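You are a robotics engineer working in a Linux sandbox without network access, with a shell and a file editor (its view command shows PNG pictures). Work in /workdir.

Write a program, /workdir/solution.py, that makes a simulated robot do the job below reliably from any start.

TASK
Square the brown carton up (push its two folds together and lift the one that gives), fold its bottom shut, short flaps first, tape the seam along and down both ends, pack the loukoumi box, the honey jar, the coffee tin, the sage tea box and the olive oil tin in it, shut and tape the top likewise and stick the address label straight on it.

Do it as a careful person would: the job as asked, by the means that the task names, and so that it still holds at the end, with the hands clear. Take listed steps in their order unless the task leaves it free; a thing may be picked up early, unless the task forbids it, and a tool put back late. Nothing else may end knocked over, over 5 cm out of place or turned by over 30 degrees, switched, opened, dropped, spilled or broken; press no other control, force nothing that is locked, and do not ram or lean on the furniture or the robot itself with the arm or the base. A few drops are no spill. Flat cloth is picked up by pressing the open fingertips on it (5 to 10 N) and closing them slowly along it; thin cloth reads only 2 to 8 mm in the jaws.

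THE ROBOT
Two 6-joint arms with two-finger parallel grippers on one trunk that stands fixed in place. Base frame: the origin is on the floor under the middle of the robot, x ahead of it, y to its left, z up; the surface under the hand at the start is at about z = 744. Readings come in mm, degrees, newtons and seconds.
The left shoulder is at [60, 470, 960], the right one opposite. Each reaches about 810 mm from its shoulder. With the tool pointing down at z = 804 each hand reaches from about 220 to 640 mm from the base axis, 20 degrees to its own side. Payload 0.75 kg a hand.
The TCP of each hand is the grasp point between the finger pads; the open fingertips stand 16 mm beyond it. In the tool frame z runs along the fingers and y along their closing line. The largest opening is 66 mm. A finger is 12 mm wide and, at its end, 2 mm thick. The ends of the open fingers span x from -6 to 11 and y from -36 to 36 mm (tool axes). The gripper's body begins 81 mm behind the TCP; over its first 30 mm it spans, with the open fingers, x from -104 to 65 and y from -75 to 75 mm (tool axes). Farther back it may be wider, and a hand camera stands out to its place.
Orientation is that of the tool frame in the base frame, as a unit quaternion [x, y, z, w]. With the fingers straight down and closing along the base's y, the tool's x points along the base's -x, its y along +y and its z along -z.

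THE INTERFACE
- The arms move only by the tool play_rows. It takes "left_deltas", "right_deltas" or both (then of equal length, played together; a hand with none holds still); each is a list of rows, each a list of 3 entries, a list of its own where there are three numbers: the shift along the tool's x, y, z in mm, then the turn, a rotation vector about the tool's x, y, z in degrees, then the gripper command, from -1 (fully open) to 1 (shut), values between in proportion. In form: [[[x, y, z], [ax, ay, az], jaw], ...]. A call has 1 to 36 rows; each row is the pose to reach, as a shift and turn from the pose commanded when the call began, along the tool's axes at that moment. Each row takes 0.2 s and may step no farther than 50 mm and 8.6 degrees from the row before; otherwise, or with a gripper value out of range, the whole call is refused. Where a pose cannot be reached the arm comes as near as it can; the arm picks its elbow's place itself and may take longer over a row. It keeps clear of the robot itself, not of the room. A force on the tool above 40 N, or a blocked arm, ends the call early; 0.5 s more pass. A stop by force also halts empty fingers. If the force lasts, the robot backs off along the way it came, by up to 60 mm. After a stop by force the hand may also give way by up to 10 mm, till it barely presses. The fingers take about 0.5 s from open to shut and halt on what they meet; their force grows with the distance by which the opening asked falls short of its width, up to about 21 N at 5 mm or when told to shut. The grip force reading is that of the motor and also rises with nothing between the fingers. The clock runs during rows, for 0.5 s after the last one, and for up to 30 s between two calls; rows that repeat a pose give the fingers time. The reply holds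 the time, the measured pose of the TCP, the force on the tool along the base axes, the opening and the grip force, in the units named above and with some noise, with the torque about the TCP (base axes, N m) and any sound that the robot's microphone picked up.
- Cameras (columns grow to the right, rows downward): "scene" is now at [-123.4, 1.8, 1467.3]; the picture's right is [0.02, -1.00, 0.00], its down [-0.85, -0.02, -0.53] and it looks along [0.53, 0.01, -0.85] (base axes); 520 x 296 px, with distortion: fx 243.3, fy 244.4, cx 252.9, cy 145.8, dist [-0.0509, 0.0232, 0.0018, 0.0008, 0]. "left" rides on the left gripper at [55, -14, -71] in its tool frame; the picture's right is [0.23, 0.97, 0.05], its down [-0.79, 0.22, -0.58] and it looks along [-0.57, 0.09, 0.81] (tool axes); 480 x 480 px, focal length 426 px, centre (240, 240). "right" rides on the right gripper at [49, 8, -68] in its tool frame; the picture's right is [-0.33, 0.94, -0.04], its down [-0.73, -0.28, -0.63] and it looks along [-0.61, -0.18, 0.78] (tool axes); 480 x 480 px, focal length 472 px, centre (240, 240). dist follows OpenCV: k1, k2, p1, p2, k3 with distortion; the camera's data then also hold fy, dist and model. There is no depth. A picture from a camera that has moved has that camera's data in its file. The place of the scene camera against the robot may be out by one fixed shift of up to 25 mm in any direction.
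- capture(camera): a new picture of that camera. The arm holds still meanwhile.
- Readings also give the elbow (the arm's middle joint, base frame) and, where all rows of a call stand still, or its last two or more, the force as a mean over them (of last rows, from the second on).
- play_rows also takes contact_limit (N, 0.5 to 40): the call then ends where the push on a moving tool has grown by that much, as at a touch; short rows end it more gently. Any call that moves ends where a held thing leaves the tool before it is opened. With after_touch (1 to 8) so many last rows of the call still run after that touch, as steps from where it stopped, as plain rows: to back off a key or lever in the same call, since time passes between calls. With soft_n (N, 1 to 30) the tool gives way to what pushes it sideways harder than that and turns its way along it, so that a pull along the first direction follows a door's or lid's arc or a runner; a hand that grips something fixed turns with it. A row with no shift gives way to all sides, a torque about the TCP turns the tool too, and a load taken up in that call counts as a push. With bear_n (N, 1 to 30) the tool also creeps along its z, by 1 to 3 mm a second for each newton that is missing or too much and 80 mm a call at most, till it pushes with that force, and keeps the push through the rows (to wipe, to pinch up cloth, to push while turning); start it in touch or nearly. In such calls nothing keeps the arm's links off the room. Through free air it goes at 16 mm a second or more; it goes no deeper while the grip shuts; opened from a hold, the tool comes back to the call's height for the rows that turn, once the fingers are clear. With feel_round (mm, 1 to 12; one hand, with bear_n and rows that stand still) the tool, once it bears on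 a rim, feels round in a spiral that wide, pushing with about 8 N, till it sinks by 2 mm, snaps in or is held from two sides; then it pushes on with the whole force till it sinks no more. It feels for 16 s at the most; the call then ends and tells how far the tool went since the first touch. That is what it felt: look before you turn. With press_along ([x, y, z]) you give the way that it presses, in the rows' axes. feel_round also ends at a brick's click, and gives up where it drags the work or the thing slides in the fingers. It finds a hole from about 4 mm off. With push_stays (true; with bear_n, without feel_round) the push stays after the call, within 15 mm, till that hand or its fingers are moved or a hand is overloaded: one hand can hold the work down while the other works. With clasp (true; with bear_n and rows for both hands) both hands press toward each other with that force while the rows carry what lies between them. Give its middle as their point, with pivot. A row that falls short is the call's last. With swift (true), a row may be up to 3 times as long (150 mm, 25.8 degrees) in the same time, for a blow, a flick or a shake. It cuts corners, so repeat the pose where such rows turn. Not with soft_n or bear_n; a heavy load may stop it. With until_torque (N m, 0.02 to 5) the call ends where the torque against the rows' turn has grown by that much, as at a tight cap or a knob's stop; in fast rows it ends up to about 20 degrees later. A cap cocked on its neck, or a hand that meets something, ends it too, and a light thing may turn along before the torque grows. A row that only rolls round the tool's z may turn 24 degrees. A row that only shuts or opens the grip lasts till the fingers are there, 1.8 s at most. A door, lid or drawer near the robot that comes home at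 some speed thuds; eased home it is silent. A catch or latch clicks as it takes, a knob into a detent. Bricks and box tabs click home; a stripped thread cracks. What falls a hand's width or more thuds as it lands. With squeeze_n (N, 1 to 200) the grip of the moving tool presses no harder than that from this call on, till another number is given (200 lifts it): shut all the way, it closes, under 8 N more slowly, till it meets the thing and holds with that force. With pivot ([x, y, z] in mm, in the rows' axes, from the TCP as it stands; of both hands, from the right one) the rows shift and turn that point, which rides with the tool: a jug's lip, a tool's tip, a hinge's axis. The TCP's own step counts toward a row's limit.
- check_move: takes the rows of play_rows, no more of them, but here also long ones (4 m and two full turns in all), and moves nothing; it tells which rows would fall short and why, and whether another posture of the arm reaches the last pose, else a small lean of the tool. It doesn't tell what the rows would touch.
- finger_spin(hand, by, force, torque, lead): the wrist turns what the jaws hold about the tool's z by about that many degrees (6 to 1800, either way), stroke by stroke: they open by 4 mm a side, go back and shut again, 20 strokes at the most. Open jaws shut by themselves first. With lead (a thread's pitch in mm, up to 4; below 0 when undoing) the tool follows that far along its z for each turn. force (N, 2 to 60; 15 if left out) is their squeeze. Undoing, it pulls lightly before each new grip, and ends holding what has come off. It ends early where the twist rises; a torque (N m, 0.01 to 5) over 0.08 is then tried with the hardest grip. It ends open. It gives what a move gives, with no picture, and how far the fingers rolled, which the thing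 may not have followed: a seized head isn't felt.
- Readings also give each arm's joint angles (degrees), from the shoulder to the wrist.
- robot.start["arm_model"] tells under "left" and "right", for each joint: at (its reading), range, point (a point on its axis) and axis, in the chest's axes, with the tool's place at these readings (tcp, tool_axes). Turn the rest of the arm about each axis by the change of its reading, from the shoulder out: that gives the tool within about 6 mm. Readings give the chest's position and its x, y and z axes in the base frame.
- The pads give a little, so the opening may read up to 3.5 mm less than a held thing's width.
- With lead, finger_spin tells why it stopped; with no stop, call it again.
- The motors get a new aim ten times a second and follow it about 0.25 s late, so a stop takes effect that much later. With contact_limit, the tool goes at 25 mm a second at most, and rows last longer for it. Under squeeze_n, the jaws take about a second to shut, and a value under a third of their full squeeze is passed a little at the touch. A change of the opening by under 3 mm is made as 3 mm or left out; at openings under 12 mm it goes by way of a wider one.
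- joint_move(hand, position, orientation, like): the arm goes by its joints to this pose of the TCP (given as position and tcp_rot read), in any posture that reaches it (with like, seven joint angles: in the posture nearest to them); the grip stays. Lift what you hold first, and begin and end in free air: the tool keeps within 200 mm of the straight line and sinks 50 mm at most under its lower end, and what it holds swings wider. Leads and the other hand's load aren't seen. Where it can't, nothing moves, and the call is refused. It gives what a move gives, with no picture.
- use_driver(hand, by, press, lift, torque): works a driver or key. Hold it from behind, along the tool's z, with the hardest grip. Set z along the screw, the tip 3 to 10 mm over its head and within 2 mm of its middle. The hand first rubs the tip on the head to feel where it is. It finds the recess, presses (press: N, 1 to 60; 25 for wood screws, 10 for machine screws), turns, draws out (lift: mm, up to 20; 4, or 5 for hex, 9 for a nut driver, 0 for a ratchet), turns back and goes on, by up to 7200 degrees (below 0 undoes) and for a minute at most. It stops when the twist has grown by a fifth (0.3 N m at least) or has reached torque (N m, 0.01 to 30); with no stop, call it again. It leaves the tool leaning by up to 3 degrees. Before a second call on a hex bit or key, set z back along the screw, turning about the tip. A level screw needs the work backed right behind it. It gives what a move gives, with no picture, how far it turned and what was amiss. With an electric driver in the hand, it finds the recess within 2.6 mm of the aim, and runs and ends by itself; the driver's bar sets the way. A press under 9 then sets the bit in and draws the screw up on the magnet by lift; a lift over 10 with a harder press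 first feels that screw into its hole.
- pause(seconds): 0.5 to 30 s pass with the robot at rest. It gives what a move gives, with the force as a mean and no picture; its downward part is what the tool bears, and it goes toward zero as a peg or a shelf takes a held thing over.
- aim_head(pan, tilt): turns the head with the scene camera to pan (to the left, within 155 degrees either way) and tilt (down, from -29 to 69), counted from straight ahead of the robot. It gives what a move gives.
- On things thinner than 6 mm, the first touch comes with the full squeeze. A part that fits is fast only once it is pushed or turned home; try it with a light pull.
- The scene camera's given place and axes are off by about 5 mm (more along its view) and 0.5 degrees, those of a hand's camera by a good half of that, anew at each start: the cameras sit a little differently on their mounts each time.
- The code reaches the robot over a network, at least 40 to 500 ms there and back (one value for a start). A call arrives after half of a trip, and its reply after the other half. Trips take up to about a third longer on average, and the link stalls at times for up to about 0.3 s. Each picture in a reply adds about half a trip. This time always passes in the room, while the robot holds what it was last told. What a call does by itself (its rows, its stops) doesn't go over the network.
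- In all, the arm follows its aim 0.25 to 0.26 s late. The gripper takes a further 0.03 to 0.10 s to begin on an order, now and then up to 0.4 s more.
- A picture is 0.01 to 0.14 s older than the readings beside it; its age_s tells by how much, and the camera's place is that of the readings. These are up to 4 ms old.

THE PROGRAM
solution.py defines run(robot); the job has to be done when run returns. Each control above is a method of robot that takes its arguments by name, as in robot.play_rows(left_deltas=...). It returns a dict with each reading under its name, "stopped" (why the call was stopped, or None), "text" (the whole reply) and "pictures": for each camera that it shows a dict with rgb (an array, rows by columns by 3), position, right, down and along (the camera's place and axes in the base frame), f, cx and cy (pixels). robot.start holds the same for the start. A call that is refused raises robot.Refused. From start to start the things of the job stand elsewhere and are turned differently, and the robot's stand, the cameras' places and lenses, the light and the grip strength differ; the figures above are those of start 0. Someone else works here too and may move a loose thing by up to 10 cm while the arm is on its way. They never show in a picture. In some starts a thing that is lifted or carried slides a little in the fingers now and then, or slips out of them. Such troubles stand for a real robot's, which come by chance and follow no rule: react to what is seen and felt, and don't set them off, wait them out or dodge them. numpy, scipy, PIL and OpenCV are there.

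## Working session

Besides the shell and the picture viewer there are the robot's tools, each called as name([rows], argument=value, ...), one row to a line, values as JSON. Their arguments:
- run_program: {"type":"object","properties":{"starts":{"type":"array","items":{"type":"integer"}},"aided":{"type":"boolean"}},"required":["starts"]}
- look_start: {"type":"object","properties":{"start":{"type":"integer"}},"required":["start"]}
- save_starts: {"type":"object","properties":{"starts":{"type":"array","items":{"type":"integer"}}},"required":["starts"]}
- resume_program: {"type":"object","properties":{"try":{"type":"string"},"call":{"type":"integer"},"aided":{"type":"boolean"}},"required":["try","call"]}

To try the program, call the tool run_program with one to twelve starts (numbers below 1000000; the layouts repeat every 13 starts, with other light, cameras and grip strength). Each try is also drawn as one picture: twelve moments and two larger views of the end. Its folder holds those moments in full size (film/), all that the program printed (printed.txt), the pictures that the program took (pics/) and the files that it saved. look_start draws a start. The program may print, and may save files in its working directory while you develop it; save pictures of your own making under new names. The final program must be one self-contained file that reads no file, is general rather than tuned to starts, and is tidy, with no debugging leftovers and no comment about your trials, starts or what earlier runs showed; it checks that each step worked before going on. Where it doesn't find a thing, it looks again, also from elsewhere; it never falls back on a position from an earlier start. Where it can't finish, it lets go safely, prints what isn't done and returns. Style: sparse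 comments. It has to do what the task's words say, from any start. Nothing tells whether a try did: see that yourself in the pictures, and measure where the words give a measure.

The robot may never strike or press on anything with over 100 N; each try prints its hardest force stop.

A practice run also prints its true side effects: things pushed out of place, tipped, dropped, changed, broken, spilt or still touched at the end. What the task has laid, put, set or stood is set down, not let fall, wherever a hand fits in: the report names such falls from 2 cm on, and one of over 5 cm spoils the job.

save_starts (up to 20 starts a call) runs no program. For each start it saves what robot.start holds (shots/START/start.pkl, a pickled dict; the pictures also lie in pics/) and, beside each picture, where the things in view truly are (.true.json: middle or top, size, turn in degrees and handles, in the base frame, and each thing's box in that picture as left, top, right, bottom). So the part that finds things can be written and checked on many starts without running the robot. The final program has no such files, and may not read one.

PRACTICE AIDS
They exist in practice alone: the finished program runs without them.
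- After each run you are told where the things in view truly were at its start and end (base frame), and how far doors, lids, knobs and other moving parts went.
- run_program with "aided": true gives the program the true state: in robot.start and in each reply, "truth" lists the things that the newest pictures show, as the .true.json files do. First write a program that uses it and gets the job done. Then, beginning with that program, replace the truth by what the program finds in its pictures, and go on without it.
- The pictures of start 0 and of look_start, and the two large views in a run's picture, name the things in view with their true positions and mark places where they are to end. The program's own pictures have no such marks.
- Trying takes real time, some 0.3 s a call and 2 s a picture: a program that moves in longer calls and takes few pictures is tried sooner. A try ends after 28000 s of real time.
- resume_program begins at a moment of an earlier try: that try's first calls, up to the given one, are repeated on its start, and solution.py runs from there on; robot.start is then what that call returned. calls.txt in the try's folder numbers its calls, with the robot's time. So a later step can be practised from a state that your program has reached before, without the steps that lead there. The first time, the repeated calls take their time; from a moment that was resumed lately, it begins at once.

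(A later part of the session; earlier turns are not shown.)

```bash
cd /workdir && ls && wc -l src/*.py && cat mk lc lg && cat e2.py
```

```text
__pycache__
ba.py
cal
design.py
dry.py
e1.py
e2.py
e3.py
e4.py
e5.py
e6.py
e7.py
e8.py
e9.py
f7.py
f8.py
jq.py
layout.py
lc
lg
lq
mk
mkcal.py
mont.py
off.py
old
par
pick.py
pics
rmap.py
runs
sheet.py
shots
solution.py
src
start0
t.py
t2.py
t3.py
v
zoom.py
   157 src/calib.py
    91 src/carton.py
   148 src/dev.py
    96 src/dev0.py
   276 src/fit.py
    76 src/job.py
   141 src/kin.py
    73 src/label.py
   201 src/motion.py
   110 src/pack.py
   205 src/plan.py
    86 src/shut.py
   223 src/sight.py
   102 src/square.py
    99 src/tape.py
   104 src/turn.py
  2188 total
#!/bin/bash
cd /workdir; cat src/{kin,calib,motion,plan,carton,fit,sight,square,turn,pack,shut,tape,label,job,dev}.py "$@" > solution.py; python3 -m py_compile solution.py
#!/bin/bash
/workdir/lg $1 | grep -v -e pic -e chose -e '^[0-9]* [lr] p ' | cut -c1-170
#!/bin/bash
cd /workdir; d=$(python3 -c "from sheet import rundir;print(rundir('${1:-last}'))"); sed -E 's/\. /  /g; s/\.\]/]/g; s/ +/ /g; s/\[ /[/g' $d/log.txt
def main(robot):
    g=restore(robot,'069_start4',61)
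    g.unfold();g.lock();g.park(g.left,g.carton.boxes());g.stand_up(vec(400,-170,0),-92)
    g.crease_short_flaps();g.fold_long_flaps();g.lay_strip()
    return g
```

resume_program(try="069_start4", call=61, aided=true)

```text
start 4: the program ran to its end; ended at 198 s after 22 calls; force stops 0; side effects: none; picture: runs/073_start4/film.png
truly, at the start (base frame, mm): brown carton middle [390.0, -136.0, 732.0], turned -97.0 degrees; loukoumi box middle [420.0, 97.0, 747.0], turned -3.0 degrees; brown carton inside top [346.0, -131.0, 814.0], turned -97.0 degrees; honey jar middle [545.0, 193.0, 764.0], turned -148.0 degrees; coffee tin middle [626.0, 147.0, 769.0], turned 13.0 degrees; sage tea box middle [335.0, 221.0, 766.0], turned -85.0 degrees; olive oil tin middle [404.0, 190.0, 769.0], turned 115.0 degrees; address label middle [553.0, 41.0, 806.0], turned -103.0 degrees; brown carton left bottom flap middle [308.0, -86.0, 739.0], turned to 0.0 degrees (shut 90.0, open 0.0); brown carton front bottom flap middle [299.0, -126.0, 732.0], turned to 0.0 degrees (shut 90.0, open 0.0); brown carton left wall middle [395.0, -96.0, 739.0], turned to 2.0 degrees (shut 90.0, open 0.0); label feeder middle [578.0, 36.0, 768.0], turned -103.0 degrees; brown carton back bottom flap middle [281.0, -284.0, 742.0], turned to 0.0 degrees (shut 90.0, open 0.0); brown carton left top flap middle [482.0, -107.0, 739.0], turned to 0.0 degrees (shut 90.0, open 0.0); brown carton back wall middle [372.0, -295.0, 742.0], turned to 178.0 degrees (shut 90.0, open 0.0); brown carton front top flap middle [481.0, -147.0, 732.0], turned to 0.0 degrees (shut 90.0, open 0.0)
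truly, at the end (base frame, mm): brown carton middle [464.0, -101.0, 772.0], turned -125.0 degrees; loukoumi box middle [420.0, 97.0, 747.0], turned -3.0 degrees; brown carton inside top [412.0, -97.0, 849.0], turned -125.0 degrees; honey jar middle [545.0, 193.0, 764.0], turned -148.0 degrees; coffee tin middle [626.0, 147.0, 769.0], turned 13.0 degrees; sage tea box middle [335.0, 221.0, 766.0], turned -85.0 degrees; olive oil tin middle [404.0, 190.0, 769.0], turned 115.0 degrees; address label middle [553.0, 41.0, 806.0], turned -103.0 degrees; brown carton left bottom flap middle [413.0, -21.0, 836.0], turned to 0.0 degrees (shut 90.0, open 0.0); brown carton front bottom flap middle [389.0, -48.0, 772.0], turned to 0.9 degrees (shut 90.0, open 0.0); brown carton back bottom flap middle [299.0, -175.0, 818.0], turned to 0.0 degrees (shut 90.0, open 0.0); brown carton back top flap middle [448.0, -281.0, 818.0], turned to 0.0 degrees (shut 90.0, open 0.0); brown carton back wall middle [373.0, -228.0, 818.0], turned to 145.4 degrees (shut 90.0, open 0.0); brown carton left wall middle [484.0, -72.0, 836.0], turned to 34.6 degrees (shut 90.0, open 0.0); brown carton right bottom flap middle [281.0, -206.0, 753.0], turned to 0.4 degrees (shut 90.0, open 0.0); brown carton right top flap middle [424.0, -308.0, 753.0], turned to 0.3 degrees (shut 90.0, open 0.0)
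truly, parts that move: brown carton left bottom flap turns from 90 (shut) to 0 (open) degrees: 0 at the start, 0 to 0.1 on the way, 0 at the end; brown carton front bottom flap turns from 90 (shut) to 0 (open) degrees: 0 at the start, 0 to 0.9 on the way, 0.9 at the end; brown carton left wall turns from 90 (shut) to 0 (open) degrees: 2 at the start, 2 to 96.7 on the way, 34.6 at the end; brown carton back bottom flap turns from 90 (shut) to 0 (open) degrees: 0 at the start, 0 to 0 on the way, 0 at the end; brown carton left top flap turns from 90 (shut) to 0 (open) degrees: 0 at the start, 0 to 0 on the way, 0 at the end; brown carton back wall turns from 90 (shut) to 0 (open) degrees: 178 at the start, 83.3 to 178 on the way, 145.4 at the end; brown carton front top flap turns from 90 (shut) to 0 (open) degrees: 0 at the start, 0 to 0 on the way, 0 at the end; brown carton right top flap turns from 90 (shut) to 0 (open) degrees: -0 at the start, -0 to 0.3 on the way, 0.3 at the end
```

```bash
cd /workdir && ./lc; cat runs/073_start4/printed.txt | tail -20; cat src/square.py src/carton.py
```

```text
== 61 unfold 0s
 C 69 (389 -198 786) y-96 t0 o38 H[0 -1 1 -2] 0.90/227 err (1 -2 0) y0.0 o-0 H[0 -1 1 -2]
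 spy 71 (391 -196 821) y-97 t2 o95 H[0 0 0 0] tips -116 -23 -85 | 126 -26 72 F -6 13 5 | -6 -7 4
 spy 73 (391 -164 854) y-98 t18 o97 H[0 0 0 0] tips -111 -26 -83 | 125 -26 76 F 10 -9 -8 | -7 -3 1
 C 76 (395 -158 815) y-98 t0 o79 H[5 -3 0 1] 0.30/278 0.55/277 err (4 6 -39) y-0.0 o-18 H[4 -3 0 1]
== 76 lock 29s
 spy 79 (423 -160 797) y-125 t19 o35 H[1 0 0 0] tips -37 -166 16 | 120 17 139 F 4 -7 -9 | -7 -2 1
83 TROUBLE see_carton the carton is not as expected
 C 83 (396 -152 816) y-98 t0 o83 H[5 -3 0 55] 0.12/369 0.23/448 err (-27 8 19) y26.8 o48 H[4 -3 0 55]
83 TROUBLE lock the carton is not as expected
FAIL run > main > new > lock > new > see_carton > expect <run_path>.Trouble: the carton is not as expected


# ---------------------------------------------------------------- squaring up

# Opening, lift of the right fold and push between the folds.
UNFOLDING = [(2, 0, 0), (2, 0, 8), (2, 16, 8), (12, 0, 15), (17, 0, 15), (26, 0, 8), (38, 0, 4), (52, 0, 3), (66, 0, 3),
             (80, 0, 3), (90, 0, 2)]
GIVEN = 7


class Squaring(Sight):
    def drag(self, goal):
        """Slides the flat carton under the right fingertips."""
        c, arm = self.carton, self.right
        shift, by = (goal.middle - c.middle) * [1, 1, 0], wrap(goal.yaw - c.yaw)
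        steps = [(0, 70, 0), (0, 12, 0), (0, 4, 7), (0.5, 4, 7), (1, 4, 7), (1, 12, 0), (1, 70, 0)]
        options = [[tip_at(vec(*(c.middle + t * shift)[:2], self.table + 4 + up), leaning(0, toward + t * by),
                           push=push * (0.5 * (t > 0) * shift / (norm(shift) + 5) - Z)) for t, up, push in steps]
                   for toward in range(0, 360, 30)]
        self.move(arm, *self.approach(arm, options, touched(c.boxes(), 30), OPEN), step=7, turn=2)
        self.park(arm, goal.boxes())
        self.carton = goal
        self.see_carton(0.1)

    def plan_unfolding(self, vigour):
        """The fingers rest on the table so that their corners meet the folds at the height of the creases."""
        c, plans = self.carton, []
        a, b, _ = c.R.T

        def stage(slide, opening):
            k = c.but(opening=opening)
            return k.moved(k.middle + np.interp(opening, (50, 88), (0, slide)) * a)

        def stop(n, slide, opening, lift, push, out=0, up=0):
            tilt = np.interp(opening, (50, 88), (23, 46))
            at = stage(slide, opening).p - (123 + 0.7 * out) * a + n * b
            up += 9 * sind(tilt) - 1 + 3 * (opening > 50)
            return tip_at(vec(*at[:2], self.table + up), leaning(tilt, c.yaw), jaw_for(44), (push + vigour * (push > 10)) * a)

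        def ram(n, slide, tilt, roll, opening, lift, push, out=0, up=0, press=0):
            p, along, *_ = stage(slide, opening).wall(RIGHT)
            R, gape = leaning(tilt, c.yaw + 180, roll), 8.5 / sind(tilt) - 4
            at = p + 80 * along + n * b + out * a + (lift + up - 2) * Z
            if opening < 45:
                at -= (gape / 2 + 2) * np.sign(R[2, 1]) * R[:, 1]
            return tip_at(at, R, jaw_for(gape if opening < 45 else 24), -(push + vigour * (push > 10)) * a - press * Z)

        steps = [(2, 0, 0, 9, 95), (2, 0, 0, 9, 22), (2, 0, 0, 9), *UNFOLDING]
        for n, slide in product((-25, 0, 25), (70, 35)):
            boxes = [touched(stage(slide, s[0]).boxes(), 50) for s in steps]
            with suppress(Trouble):
                left = self.choose(self.left, [[stop(n, slide, *s) for s in steps]], boxes, 44, room=8, mate=False)
                merit = self.rating[0] + 0.3 * min(left[1][:, 2].min() - 60, 0)
                options = [[ram(n, slide, *lean, *s) for s in steps + [(92, 0, 2, 0, 0, 9)]] for lean in product((35, 29), (90, -90))]
                right = self.choose(self.right, options, boxes + boxes[-1:], 14, vec(0, 0, 2, 2), room=8, mate=False)
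                plans.append((merit + self.rating[0], {self.left: left, self.right: right}))
        expect(plans, "no room to push the carton's folds together")
        return max(plans, key=lambda plan: plan[0])[1]

    def unfold(self, vigour=0):
        c, plans = self.carton, self.plan_unfolding(vigour)
        paths = self.start_both(plans, c.boxes(), jaw_for(44))
        self.move_both({arm: ways[:1] for arm, ways in paths.items()}, step=12, free=True)
        self.move_both({arm: ways[1:3] for arm, ways in paths.items()}, step=4)
        self.move_both({arm: ways[3:2 + GIVEN] for arm, ways in paths.items()}, step=4)
        try:
            self.carton = c.but(opening=UNFOLDING[GIVEN - 1][0])
            expect(self.see_carton(4).opening > 25, "the carton's folds do not give")
        except Trouble:
            self.carton = c
            self.move_both({arm: [Way(w.p, w.R, push=0.4 * w.push) for w in ways[GIVEN::-1]] for arm, ways in paths.items()}, step=6)
            raise
        self.move_both({arm: ways[2 + GIVEN:] for arm, ways in paths.items()}, step=6)
        fold = self.left.tip + 3 * c.R[:, 0]
        self.carton = Carton(c.p + ((fold - c.p) @ c.R[:, 0] + 120) * c.R[:, 0], c.R, 95)
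        self.spy()
        left, right, a = self.left.aim, self.right.aim, c.R[:, 0]
        self.move_both({self.left: [Way(left.p - out * a + up * Z, left.R) for out, up in ((10, 0), (32, 2), (45, 70))],
                        self.right: [Way(right.p - 12 * a, right.R, push=right.push)]}, step=6)
        self.spy()
        self.see_carton(4)

    def lock(self):
        """Folds in the left short flap, which keeps the walls from springing back."""
        c, arm = self.carton, self.left
        angles = vec(-35, 0, 30, 60, 90, 110, 85, 50, 20)

        def on(angle, height, dip, last, roll):
            crease, _, way, out = c.flap(LEFT, HEAD, angle)
            return tip_at(crease + 62 * way + 3 * out + height * Z,
                          leaning(90 - dip, c.yaw + np.interp(angle, (30, 110), (last - 30, last)), roll),
                          push=-max(0, angle - 30) / 25 * out)

        options = [[on(angle, *kind) for angle in angles]
                   for kind in product((10, 40), (8, 22, 36, 48), (35, 45, 58, 70), range(0, 360, 45))]
        boxes = [c.but({(LEFT, HEAD): max(angle, 60 * (k > 5))}).boxes((LEFT, HEAD), depth=45) for k, angle in enumerate(angles)]
        self.move(arm, *self.approach(arm, options, boxes, SHUT, room=8, least=0), step=8)
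        self.spy()
        self.move_both({arm: [back(arm.aim, 50)], self.right: [back(self.right.aim, 0, 6), back(self.right.aim, 40, -15),
                                                              back(self.right.aim, 110, -15)]}, step=6)
        self.carton = c.but({(LEFT, HEAD): 55}, 83)
        self.see_carton(5)


# ---------------------------------------------------------------- the carton

LONG, SHORT, FLAP, BOARD = 240.0, 160.0, 81.0, 4.0
FRONT, RIGHT, BACK, LEFT = range(4)
HEAD, FOOT = -1, 1


class Carton:
    """p is the front wall's middle; the axes run to the right, from head to foot and toward the back wall.

    The head is the end that is being worked on: first the bottom, then the top."""

    def __init__(self, p, R, opening, flaps=None):
        self.p, self.R, self.opening = np.asarray(p, float), R, opening
        self.flaps = dict(flaps or {(wall, end): 0.0 for wall in range(4) for end in (HEAD, FOOT)})

    def but(self, flaps=None, opening=None):
        return Carton(self.p, self.R, self.opening if opening is None else opening, {**self.flaps, **(flaps or {})})

    def moved(self, middle, turn=np.eye(3)):
        return Carton(middle + turn @ (self.p - self.middle), turn @ self.R, self.opening, self.flaps)

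    def half_turned(self):
        """The same carton, with its walls named from the other side."""
        return Carton(self.p + SHORT * self.across, self.R * [-1, 1, -1], self.opening,
                      {((wall + 2) % 4, end): f for (wall, end), f in self.flaps.items()})

    def upended(self):
        """The same carton, with its other end named the head."""
        return Carton(self.p + SHORT * self.across, self.R * [1, -1, -1], 180 - self.opening,
                      {((2 - wall) % 4, -end): f for (wall, end), f in self.flaps.items()})

    @property
    def yaw(self):
        return heading(self.R[:, 0])

    @property
    def stand(self):
        """The height of its middle when it stands on its foot."""
        return 52.5 if self.flaps[FRONT, FOOT] > 45 else 131.5

    @property
    def across(self):
        return self.R @ vec(cosd(self.opening), 0, sind(self.opening))

    @property
    def middle(self):
        return self.p + SHORT / 2 * self.across

    def wall(self, wall):
        """The middle of a wall's inner face, the way along it, its outward normal, its length and its height."""
        a, d = self.R[:, 0], self.across
        along = (a, d, -a, -d)[wall]
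        p = self.middle + (-SHORT * d, LONG * a, SHORT * d, -LONG * a)[wall] / 2
        return p, along, np.cross(self.R[:, 1], along), (LONG, SHORT)[wall % 2], (101.0, 93.0)[wall % 2]

    def flap(self, wall, end, angle=None):
        """The middle of a flap's crease, the way along the crease, the way to its edge and its outward normal."""
        p, along, out, _, height = self.wall(wall)
        f, up = self.flaps[wall, end] if angle is None else angle, end * self.R[:, 1]
        return p + BOARD / 2 * out + height / 2 * up, along, up * cosd(f) - out * sind(f), out * cosd(f) + up * sind(f)

    def boards(self):
        boards = {}
        for wall in range(4):
            p, along, out, length, height = self.wall(wall)
            boards[wall] = Box(p + BOARD / 2 * out, np.column_stack([along, self.R[:, 1], out]), (length, height, BOARD))
            for end in (HEAD, FOOT):
                p, along, way, out = self.flap(wall, end)
                boards[wall, end] = Box(p + FLAP / 2 * way, np.column_stack([along, way, out]),
                                        (length - 8, FLAP, BOARD))
        return boards

    def boxes(self, *touch, depth=15.0):
        return [Box(b.p, b.R, 2 * b.half, depth * (key in touch)) for key, b in self.boards().items()]


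class Thing:
    """p is its middle; its length lies along yaw."""

    def __init__(self, name, p, yaw, size):
        self.name, self.p, self.yaw, self.size = name, np.asarray(p, float), yaw, np.asarray(size, float)
        self.round = name in ("honey jar", "coffee tin")

    def at(self, p, yaw):
        return Thing(self.name, p, yaw, self.size)

    def box(self):
        return Box(self.p, turn_z(self.yaw), self.size * (vec(.9, .9, 1) if self.round else 1))
```

```bash
cd /workdir && cat src/motion.py src/plan.py
```

```text
# ---------------------------------------------------------------- motion

class Trouble(Exception):
    """A step did not work."""


def expect(holds, otherwise):
    if not holds:
        raise Trouble(otherwise)


SAG = vec(0, .17, .09, .75, .48, 1.5)          # degrees per N m of the arm's own weight
GIVE = vec(.7, .25, .2, .9, .7, 2.5)           # degrees per N m of outer load
RUB = vec(.12, .31, .39, .25, .25, .25)        # degrees by which a joint trails
RUB_LOAD = vec(0, .065, .03, 0, 0, 0)
OPEN, SHUT, TIP = -1.0, 1.0, 16.0
DOWN = frame(-Z, x=-X)
NO_PUSH = np.zeros(3)


def jaw_for(width):
    return float(np.clip(1 - width / 33.0, -1, 1))


class Way:
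    """A waypoint: the TCP's true pose, the jaw command and the force to exert there."""

    def __init__(self, p, R, jaw=None, push=NO_PUSH):
        self.p, self.R, self.jaw, self.push = np.asarray(p, float), R, jaw, np.asarray(push, float)


def tip_at(point, R, jaw=None, push=NO_PUSH):
    return Way(point - TIP * R[:, 2], R, jaw, push)


class Arm:
    def __init__(self, name, start):
        self.name, self.side = name, SIDE[name]
        self.trim = np.zeros(len(SPREAD))
        self.read(start)
        camera, R = View(start["pictures"][name]), Rotation.from_quat(start[name + "_tcp_rot"]).as_matrix()
        self.mount = R.T @ (camera.p - start[name + "_position"]), R.T @ camera.R
        self.aim, self.aim_q = Way(self.p, self.R, OPEN), self.q.copy()
        self.sent, self.gripped = None, False
        self.trail, self.bias, self.rub = np.zeros(6), np.zeros(6), RUB.copy()
        self.load, self.load_at, self.push_at, self.held = 0.0, np.zeros(3), np.zeros(3), []

    def read(self, reply):
        n = self.name
        q = np.delete(reply[n + "_joint angles"], 2)
        _, _, p, R = chain(n, q)
        told = Rotation.from_quat(reply[n + "_tcp_rot"]).as_matrix()
        self.q = q + joint_step(n, q, np.r_[reply[n + "_position"] - p, logm(told @ R.T)])
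        self.true_q = self.q + joint_error(self.trim, own_weight(n, self.q))
        _, _, p, self.R = chain(n, self.true_q)
        self.p = p + self.trim[6:9]
        self.tip = self.p + TIP * self.R[:, 2]
        self.force, self.width = vec(*reply[n + "_ft_force"]), reply[n + "_grip_width"]

    def solve(self, p, R, near=None, slack=1.0):
        """The posture for this pose that is nearest to near, if it is within the limits."""
        qs = postures(self.name, p - self.trim[6:9], R)
        if near is not None:
            qs = sorted(qs, key=lambda q: np.abs(wrap(q - near)).sum())[:1]
        qs = [q for q in qs if margin(q - self.trim[:6]) >= slack]
        return qs[0] if qs else None

    def learn(self, share):
        """Makes up from now on for a share of what the joints have just missed their aim by."""
        miss = np.clip(joint_step(self.name, self.q, np.r_[self.aim.p - self.p, logm(self.aim.R @ self.R.T)]), -1.2, 1.2)
        self.bias = np.clip(self.bias + share / 2 * miss, -1.2, 1.2)
        self.rub = np.clip(self.rub + share / 2 * miss * self.trail, 0, 1.5)

    def command(self, q, way, trail):
        """The pose to ask for so that the soft joints come to rest at q."""
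        weight = own_weight(self.name, q)
        outer = torques(self.name, q, way.p + way.R @ self.load_at, -self.load * Z)
        outer -= torques(self.name, q, way.p + way.R @ self.push_at, way.push)
        asked = q - joint_error(self.trim, weight) - SAG * weight - GIVE * outer + self.bias
        asked += (self.rub + RUB_LOAD * np.abs(weight + outer)) * trail
        return chain(self.name, np.clip(asked, LIMITS[:, 0] + 0.3, LIMITS[:, 1] - 0.3))[2:]


class Rig:
    def __init__(self, robot):
        self.robot = robot
        self.left, self.right = Arm("left", robot.start), Arm("right", robot.start)
        self.arms = (self.left, self.right)

    def call(self, name, **args):
        try:
            reply = getattr(self.robot, name)(**args)
        except self.robot.Refused as why:
            raise Trouble(f"{name} was refused: {why}")
        if "left_position" in reply:
            for arm in self.arms:
                arm.read(reply)
        return reply

    def jump(self, arm, p, R, q=None):
        """Goes by the joints, through free air."""
        q = arm.solve(p, R) if q is None else q
        if q is None:
            raise Trouble(f"out of the {arm.name} hand's reach")
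        way = Way(p, R, arm.aim.jaw)
        trail = np.clip(arm.trail + (q - arm.aim_q) / 0.15, -1, 1)
        self.send(arm, (way, q, trail, arm.command(q, way, trail)))

    def send(self, arm, row):
        _, q, _, (p, R) = row
        reply = self.call("joint_move", hand=arm.name, position=p.tolist(), like=np.insert(q, 2, 0).tolist(),
                          orientation=Rotation.from_matrix(R).as_quat().tolist())
        arm.aim, arm.aim_q, arm.trail, arm.sent = row
        self.check(reply, [arm])

    def resume(self, arm):
        if arm.sent is None:
            self.jump(arm, arm.aim.p, arm.aim.R, arm.aim_q)

    def check(self, reply, arms):
        if reply["stopped"]:
            for arm in arms:
                arm.aim, arm.aim_q, arm.sent = Way(arm.p, arm.R, arm.aim.jaw), arm.true_q, None
            raise Trouble(f"the arm was stopped: {reply['stopped']}")

    def move(self, arm, *ways, **how):
        self.move_both({arm: ways}, **how)

    def move_both(self, paths, step=25.0, turn=6.0, free=False, **options):
        """Straight lines through the waypoints, which the hands reach together; free: they end touching nothing."""
        for arm in paths:
            self.resume(arm)
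        rows = {arm: [(arm.aim, arm.aim_q, arm.trail, arm.sent)] for arm in paths}
        for k in range(max(map(len, paths.values()))):
            legs = {arm: (rows[arm][-1][0], ways[min(k, len(ways) - 1)]) for arm, ways in paths.items()}
            n = max(max(norm(b.p - a.p) / step, norm(logm(a.R.T @ b.R)) / turn, norm(b.push - a.push) / 3, 1)
                    for a, b in legs.values())
            n = int(np.ceil(n - 1e-6))
            for arm, (a, b) in legs.items():
                spin = logm(a.R.T @ b.R)
                for t in np.arange(1, n + 1) / n:
                    way = Way(a.p + t * (b.p - a.p), a.R @ expm(t * spin), a.jaw if b.jaw is None else b.jaw,
                              a.push + t * (b.push - a.push))
                    _, before, trail, _ = rows[arm][-1]
                    q = arm.solve(way.p, way.R, before)
                    if q is None or np.abs(q - before).max() > 45:
                        raise Trouble(f"out of the {arm.name} hand's reach")
                    trail = np.clip(trail + (q - before) / 0.15, -1, 1)
                    rows[arm].append((way, q, trail, arm.command(q, way, trail)))
        self.play(rows, options)
        for arm in paths if free else ():
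            arm.learn(0.85)

    def play(self, rows, options):
        k = 1
        while k < len(next(iter(rows.values()))):
            steps = [(r, r[k][3][0] - r[k - 1][3][0], logm(r[k - 1][3][1].T @ r[k][3][1])) for r in rows.values()]
            if all(norm(shift) < 48 and norm(turn) < 8.3 for _, shift, turn in steps):
                k += 1
                continue
            for r, shift, turn in steps:
                p, R = r[k - 1][3]
                r.insert(k, (*r[k][:3], (p + shift / 2, R @ expm(turn / 2))))
        total, first = len(next(iter(rows.values()))), 1
        while first < total:
            end = first + 1
            while end < min(total, first + 36) and all(
                    norm(logm(arm.sent[1].T @ r[end][3][1])) < 150 for arm, r in rows.items()):
                end += 1
            deltas = {}
            for arm, r in rows.items():
                p0, R0 = arm.sent
                deltas[arm.name + "_deltas"] = [[(R0.T @ (p - p0)).tolist(), logm(R0.T @ R).tolist(), way.jaw]
                                                for way, _, _, (p, R) in r[first:end]]
            reply = self.call("play_rows", **deltas, **options)
            gave = re.search(r"row (\d+).*held thing left", reply["stopped"] or "")
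            if gave and not any(arm.gripped for arm in rows):
                # A flap that gives way between the fingers ends the call like a lost load.
                end = min(end, first + int(gave[1]))
                for arm, r in rows.items():
                    self.send(arm, r[end - 1])
            else:
                for arm, r in rows.items():
                    arm.aim, arm.aim_q, arm.trail, arm.sent = r[end - 1]
                self.check(reply, rows)
            first = end

    def jaws(self, arm, jaw, rows=3, **options):
        arm.gripped = False
        self.move(arm, *[Way(arm.aim.p, arm.aim.R, jaw, arm.aim.push)] * rows, **options)

    def grasp(self, arm, name, width, slack, squeeze=200):
        self.jaws(arm, SHUT, 7, squeeze_n=squeeze)
        expect(abs(arm.width - width) < slack, f"missed the {name}")
        arm.gripped = True

    def look(self, arm=None):
        camera = arm.name if arm else "scene"
        return View(self.call("capture", camera=camera)["pictures"][camera], arm)


# ---------------------------------------------------------------- planning

class Box:
    def __init__(self, p, R, size, touch=0.0):
        """touch: how far up from their tips the fingers may meet it."""
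        self.p, self.R, self.half, self.touch = np.asarray(p, float), R, np.asarray(size, float) / 2, touch


def touched(boxes, depth=15.0):
    return [Box(b.p, b.R, 2 * b.half, depth) for b in boxes]


def distance(p, boxes):
    return np.min([np.linalg.norm(np.maximum(np.abs((p - b.p) @ b.R) - b.half, 0), axis=-1) for b in boxes], 0)


PLATFORM = Box((-150, 0, 730), np.eye(3), (600, 1400, 200))
FINGER_LEVELS = vec(1, 8, 16, 25, 36, 48, 61, 78)
PALM = [(x, y, -86, 14) for x in (-10, 10) for y in (-62, -38, -13, 13, 38, 62)] + \
       [(x, y, z, 17) for x, z in ((-91, -112), (-72, -120)) for y in (-9, 9)] + \
       [(-48, 0, -125, 14), (-10, 0, -116, 32), (0, 0, -155, 36), (0, 0, -200, 30)]


def hand_balls(arm, width):
    """Balls that fill the hand and its load: tool-frame centre, radius and distance from the fingertips."""
    balls = []
    for h in FINGER_LEVELS:
        r, wide = min(1 + 0.15 * h, 10), 22 if h > 70 else 6 + 0.35 * h
        balls += [(2 + x * (wide - r), y * (width / 2 + 0.1 * min(h, 61) + r), TIP - h, r, h)
                  for x in (-1, 1) for y in (-1, 1)]
    lens = arm.mount[0] - 11 * arm.mount[1][:, 2]
    rest = PALM + [(*lens, 15), (lens[0] - 20, lens[1], -86, 8)] + list(arm.held)
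    return np.array(balls + [(*b, 999) for b in rest])


def arm_balls(arm, q, width):
    balls = hand_balls(arm, width)
    elbow, wrist, p, R = chain(arm.name, q)
    t = np.linspace(0.12, 1, 8)[:, None]
    elbow, wrist = elbow[..., None, :], wrist[..., None, :]
    centres = np.concatenate([p[..., None, :] + balls[:, :3] @ np.swapaxes(R, -1, -2), wrist + t * (elbow - wrist),
                              elbow + t[:6:2] * (shoulder(arm.name) - elbow)], -2)
    return centres + arm.trim[6:9], np.r_[balls[:, 3], [30] * 7, [45] * 4], np.r_[balls[:, 4], [999] * 11]


def leaning(tilt, toward, roll=0):
    """Tool axes: fingers tilted from straight down toward a heading, camera below them when not rolled."""
    return turn_z(toward) @ turn_y(180 - tilt) @ turn_z(roll)


def back(way, by, up=0.0, jaw=None):
    return Way(way.p - by * way.R[:, 2] + up * Z, way.R, jaw)


class Planner(Rig):
    def __init__(self, robot):
        super().__init__(robot)
        self.table, self.room = None, {}
        self.random = np.random.default_rng(0)

    def other(self, arm):
        return self.left if arm is self.right else self.right

    def obstacles(self):
        return sum(self.room.values(), [PLATFORM])

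    def clearance(self, arm, q, boxes=(), width=None, mate=None):
        """The least gap between the arm at the postures q and the room, these boxes and the other arm."""
        c, r, level = arm_balls(arm, q, arm.width if width is None else width)
        c = c.astype(np.float32)
        gap = (c[..., 2] - r - self.table)[..., level > 30].min(-1)
        for b in [*self.obstacles(), *boxes]:
            d = np.abs((c - b.p.astype(np.float32)) @ b.R.astype(np.float32)) - b.half.astype(np.float32)
            out = np.maximum(d, 0)
            d = np.sqrt(np.einsum("...i,...i", out, out)) - r
            gap = np.minimum(gap, d[..., level > b.touch].min(-1))
        if mate is not False:
            other = self.other(arm)
            mate_q, mate_width = mate or (other.aim_q, other.width)
            k, s, _ = arm_balls(other, mate_q, mate_width)
            c, r, k, s = c[..., 8:, :], r[8:], k[..., 8:, :].astype(np.float32), s[8:]
            d = (c * c).sum(-1)[..., None] + (k * k).sum(-1)[..., None, :] - 2 * c @ np.swapaxes(k, -1, -2)
            gap = np.minimum(gap, ((np.sqrt(np.abs(d)) - s).min(-1) - r).min(-1) - 12)
        return gap

    def choose(self, arm, options, boxes=(), width=None, costs=0.0, room=15.0, least=2.0, mate=None, here=False):
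        """The best of several paths of equal length, and its postures.

        boxes may hold one list for each waypoint; with here, the path goes on from the arm's present posture."""
        expect(options, f"no place for the {arm.name} hand")
        p, R = np.array([[w.p for w in o] for o in options]), np.array([[w.R for w in o] for o in options])
        q = postures(arm.name, p - arm.trim[6:9], R)
        run = np.concatenate([np.broadcast_to(arm.aim_q, q[:, :, :1].shape), q], 2)
        steps = np.abs(np.diff(run, axis=2)).max(-1)
        slack, bent, elbow = margin(q - arm.trim[:6]).min(-1), np.abs(q[..., 4]).min(-1), q[..., 2].min(-1)
        score = 0.5 * np.minimum(slack - 10, 0) + 0.3 * np.minimum(bent - 25, 0) + 0.3 * np.minimum(elbow - 50, 0)
        score -= costs + 0.01 * steps.sum(-1) + 0.01 * np.abs(q[..., 3]).max(-1)
        score[(slack < 2.5) | (bent < 8) | (steps[..., 0 if here else 1:].max(-1, initial=0) > 75)] = -np.inf
        order = np.argsort(-score, axis=None)
        score, q = score.ravel(), q.reshape(-1, *q.shape[2:])
        order, best, nearest = order[np.isfinite(score[order])], (-np.inf, None), -np.inf
        for first in range(0, len(order), 40):
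            batch = order[first:first + 40]
            if score[batch[0]] <= best[0]:
                break
            if len(boxes) and isinstance(boxes[0], list):
                mates = [mate and (np.atleast_2d(mate[0])[min(k, len(np.atleast_2d(mate[0])) - 1)], mate[1])
                         for k in range(len(boxes))]
                gap = np.min([self.clearance(arm, q[batch, k], b, width, mates[k]) for k, b in enumerate(boxes)], 0)
            else:
                gap = self.clearance(arm, q[batch], boxes, width, mate).min(-1)
            total = np.where(gap >= least, score[batch] + np.minimum(gap - room, 0), -np.inf)
            nearest = max(nearest, gap.max())
            if total.max() > best[0]:
                best = total.max(), batch[total.argmax()], gap[total.argmax()]
        if best[1] is None:
            raise Trouble(f"no room for the {arm.name} hand ({nearest:.0f} mm)")
        self.rating = best[0], best[2]
        return options[best[1] % len(options)], q[best[1]]

    def route(self, arm, goal, boxes, width):
        """Postures that lead to the goal without a collision."""
        start = arm.aim_q
        ends = self.clearance(arm, np.array([start, goal]), boxes, width)

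        def filled(corners):
            legs = [np.linspace(a, b, int(np.abs(b - a) @ vec(.6, .6, .5, .2, .25, .15)) + 2)[1:]
                    for a, b in zip(corners, corners[1:])]
            return np.vstack([start, *legs])

        def passable(path, room):
            if np.abs(np.diff(path[:, 3]))[np.abs(path[1:, 4]) < 10].sum() > 25:
                return False
            k = np.arange(len(path))
            need = np.minimum(room, np.minimum(ends[0] - 2 + 1.5 * k, ends[1] - 2 + 1.5 * k[::-1]))
            return all((self.clearance(arm, path[part], boxes, width) >= need[part]).all()
                       for part in (k[2::6], k[k % 6 != 2]))

        for room in (25.0, 12.0):
            tries = [[start, goal]]
            for n in range(500):
                size = self.random.uniform(0.2, 1.5)
                shift = size * (self.random.normal(size=6) * vec(15, 15, 18, 25, 30, 25) + vec(-6, -18, 0, 0, 0, 0))
                shares = ([0.5], [0.1, 0.9], [0.15], [0.85], [0.0, 1.0])[n % 5]
                vias = [start + (goal - start) * np.clip(t + 0.2 * self.random.normal(size=6), 0, 1) + shift
                        for t in shares]
                tries.append([start, *np.clip(vias, LIMITS[:, 0] + 8, LIMITS[:, 1] - 8), goal])
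            tries.sort(key=lambda c: np.linalg.norm(np.diff(c, axis=0) * vec(2, 2, 2, 1, 1, .6), axis=1).sum())
            for corners in tries:
                if passable(filled(corners), room):
                    return corners
        raise Trouble(f"no free way for the {arm.name} arm")

    def travel(self, arm, goal, boxes=(), jaw=None, pace=1.0):
        """Goes to a posture by the joints, around what is in the way."""
        self.resume(arm)
        jaw = arm.aim.jaw if jaw is None else jaw
        corners = self.route(arm, goal, boxes, max(arm.width, 33 * (1 - jaw)))
        rows = [(arm.aim, arm.aim_q, arm.trail, arm.sent)]
        for a, b in zip(corners, corners[1:]):
            _, _, p, R = chain(arm.name, np.linspace(a, b, 21))
            turn = max(norm(logm(u.T @ v)) for u, v in zip(R, R[1:]))
            n = max(20 * np.linalg.norm(np.diff(p, axis=0), axis=1).max() / 35, 20 * turn / 5.8, np.abs(b - a).max() / 9)
            for q in np.linspace(a, b, int(n / pace) + 2)[1:]:
                _, _, p, R = chain(arm.name, q)
                way = Way(p + arm.trim[6:9], R, jaw)
                trail = np.clip(rows[-1][2] + (q - rows[-1][1]) / 0.15, -1, 1)
                rows.append((way, q, trail, arm.command(q, way, trail)))
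        self.play({arm: rows}, {})
        if np.abs(arm.true_q - goal).max() > 30 or norm(arm.p - arm.aim.p) > 8 or norm(logm(arm.R.T @ arm.aim.R)) > 2.5:
            self.jump(arm, arm.aim.p, arm.aim.R, goal)
        arm.learn(0.5)

    def approach(self, arm, options, boxes=(), jaw=None, **how):
        """Chooses a path and goes to its beginning; gives the rest of it."""
        ways, q = self.choose(arm, options, boxes, None if jaw is None else 33 * (1 - jaw), **how)
        self.travel(arm, q[0], boxes[0] if len(boxes) and isinstance(boxes[0], list) else boxes, jaw)
        return ways[1:]

    def start_both(self, plans, boxes, jaw):
        """Brings both hands to the beginnings of their paths; gives the rest of these."""
        for arm, (_, q) in plans.items():
            if self.clearance(arm, q[0]) < min(15, self.clearance(arm, q[0], mate=False)) and arm is self.left:
                self.park(self.right, boxes)
            self.travel(arm, q[0], boxes, jaw)
        return {arm: ways[1:] for arm, (ways, _) in plans.items()}

    def park(self, arm, boxes=(), jaw=None):
        self.approach(arm, [[Way(vec(330, 480 * arm.side, 1040), DOWN)]], boxes, jaw)

    def peek(self, arm, eye, target, boxes=()):
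        """A picture of the target from about this place."""
        options, costs = [], []
        inward = unit((shoulder(arm.name) - eye) * [1, 1, 0])
        for shift in (0, 40, 80, 130, 200):
            for rise in (0, 50, -50):
                at = eye + shift * inward + rise * Z
                for roll in range(0, 360, 20):
                    R = frame(target - at, x=vec(.3, .9, .1)) @ turn_z(roll) @ arm.mount[1].T
                    options.append([Way(at - R @ arm.mount[0], R)])
                    costs.append(0.15 * (shift + abs(rise)))
        self.approach(arm, options, boxes, None if arm.held else OPEN, costs=np.array(costs), room=35, least=15)
        return self.look(arm)
```

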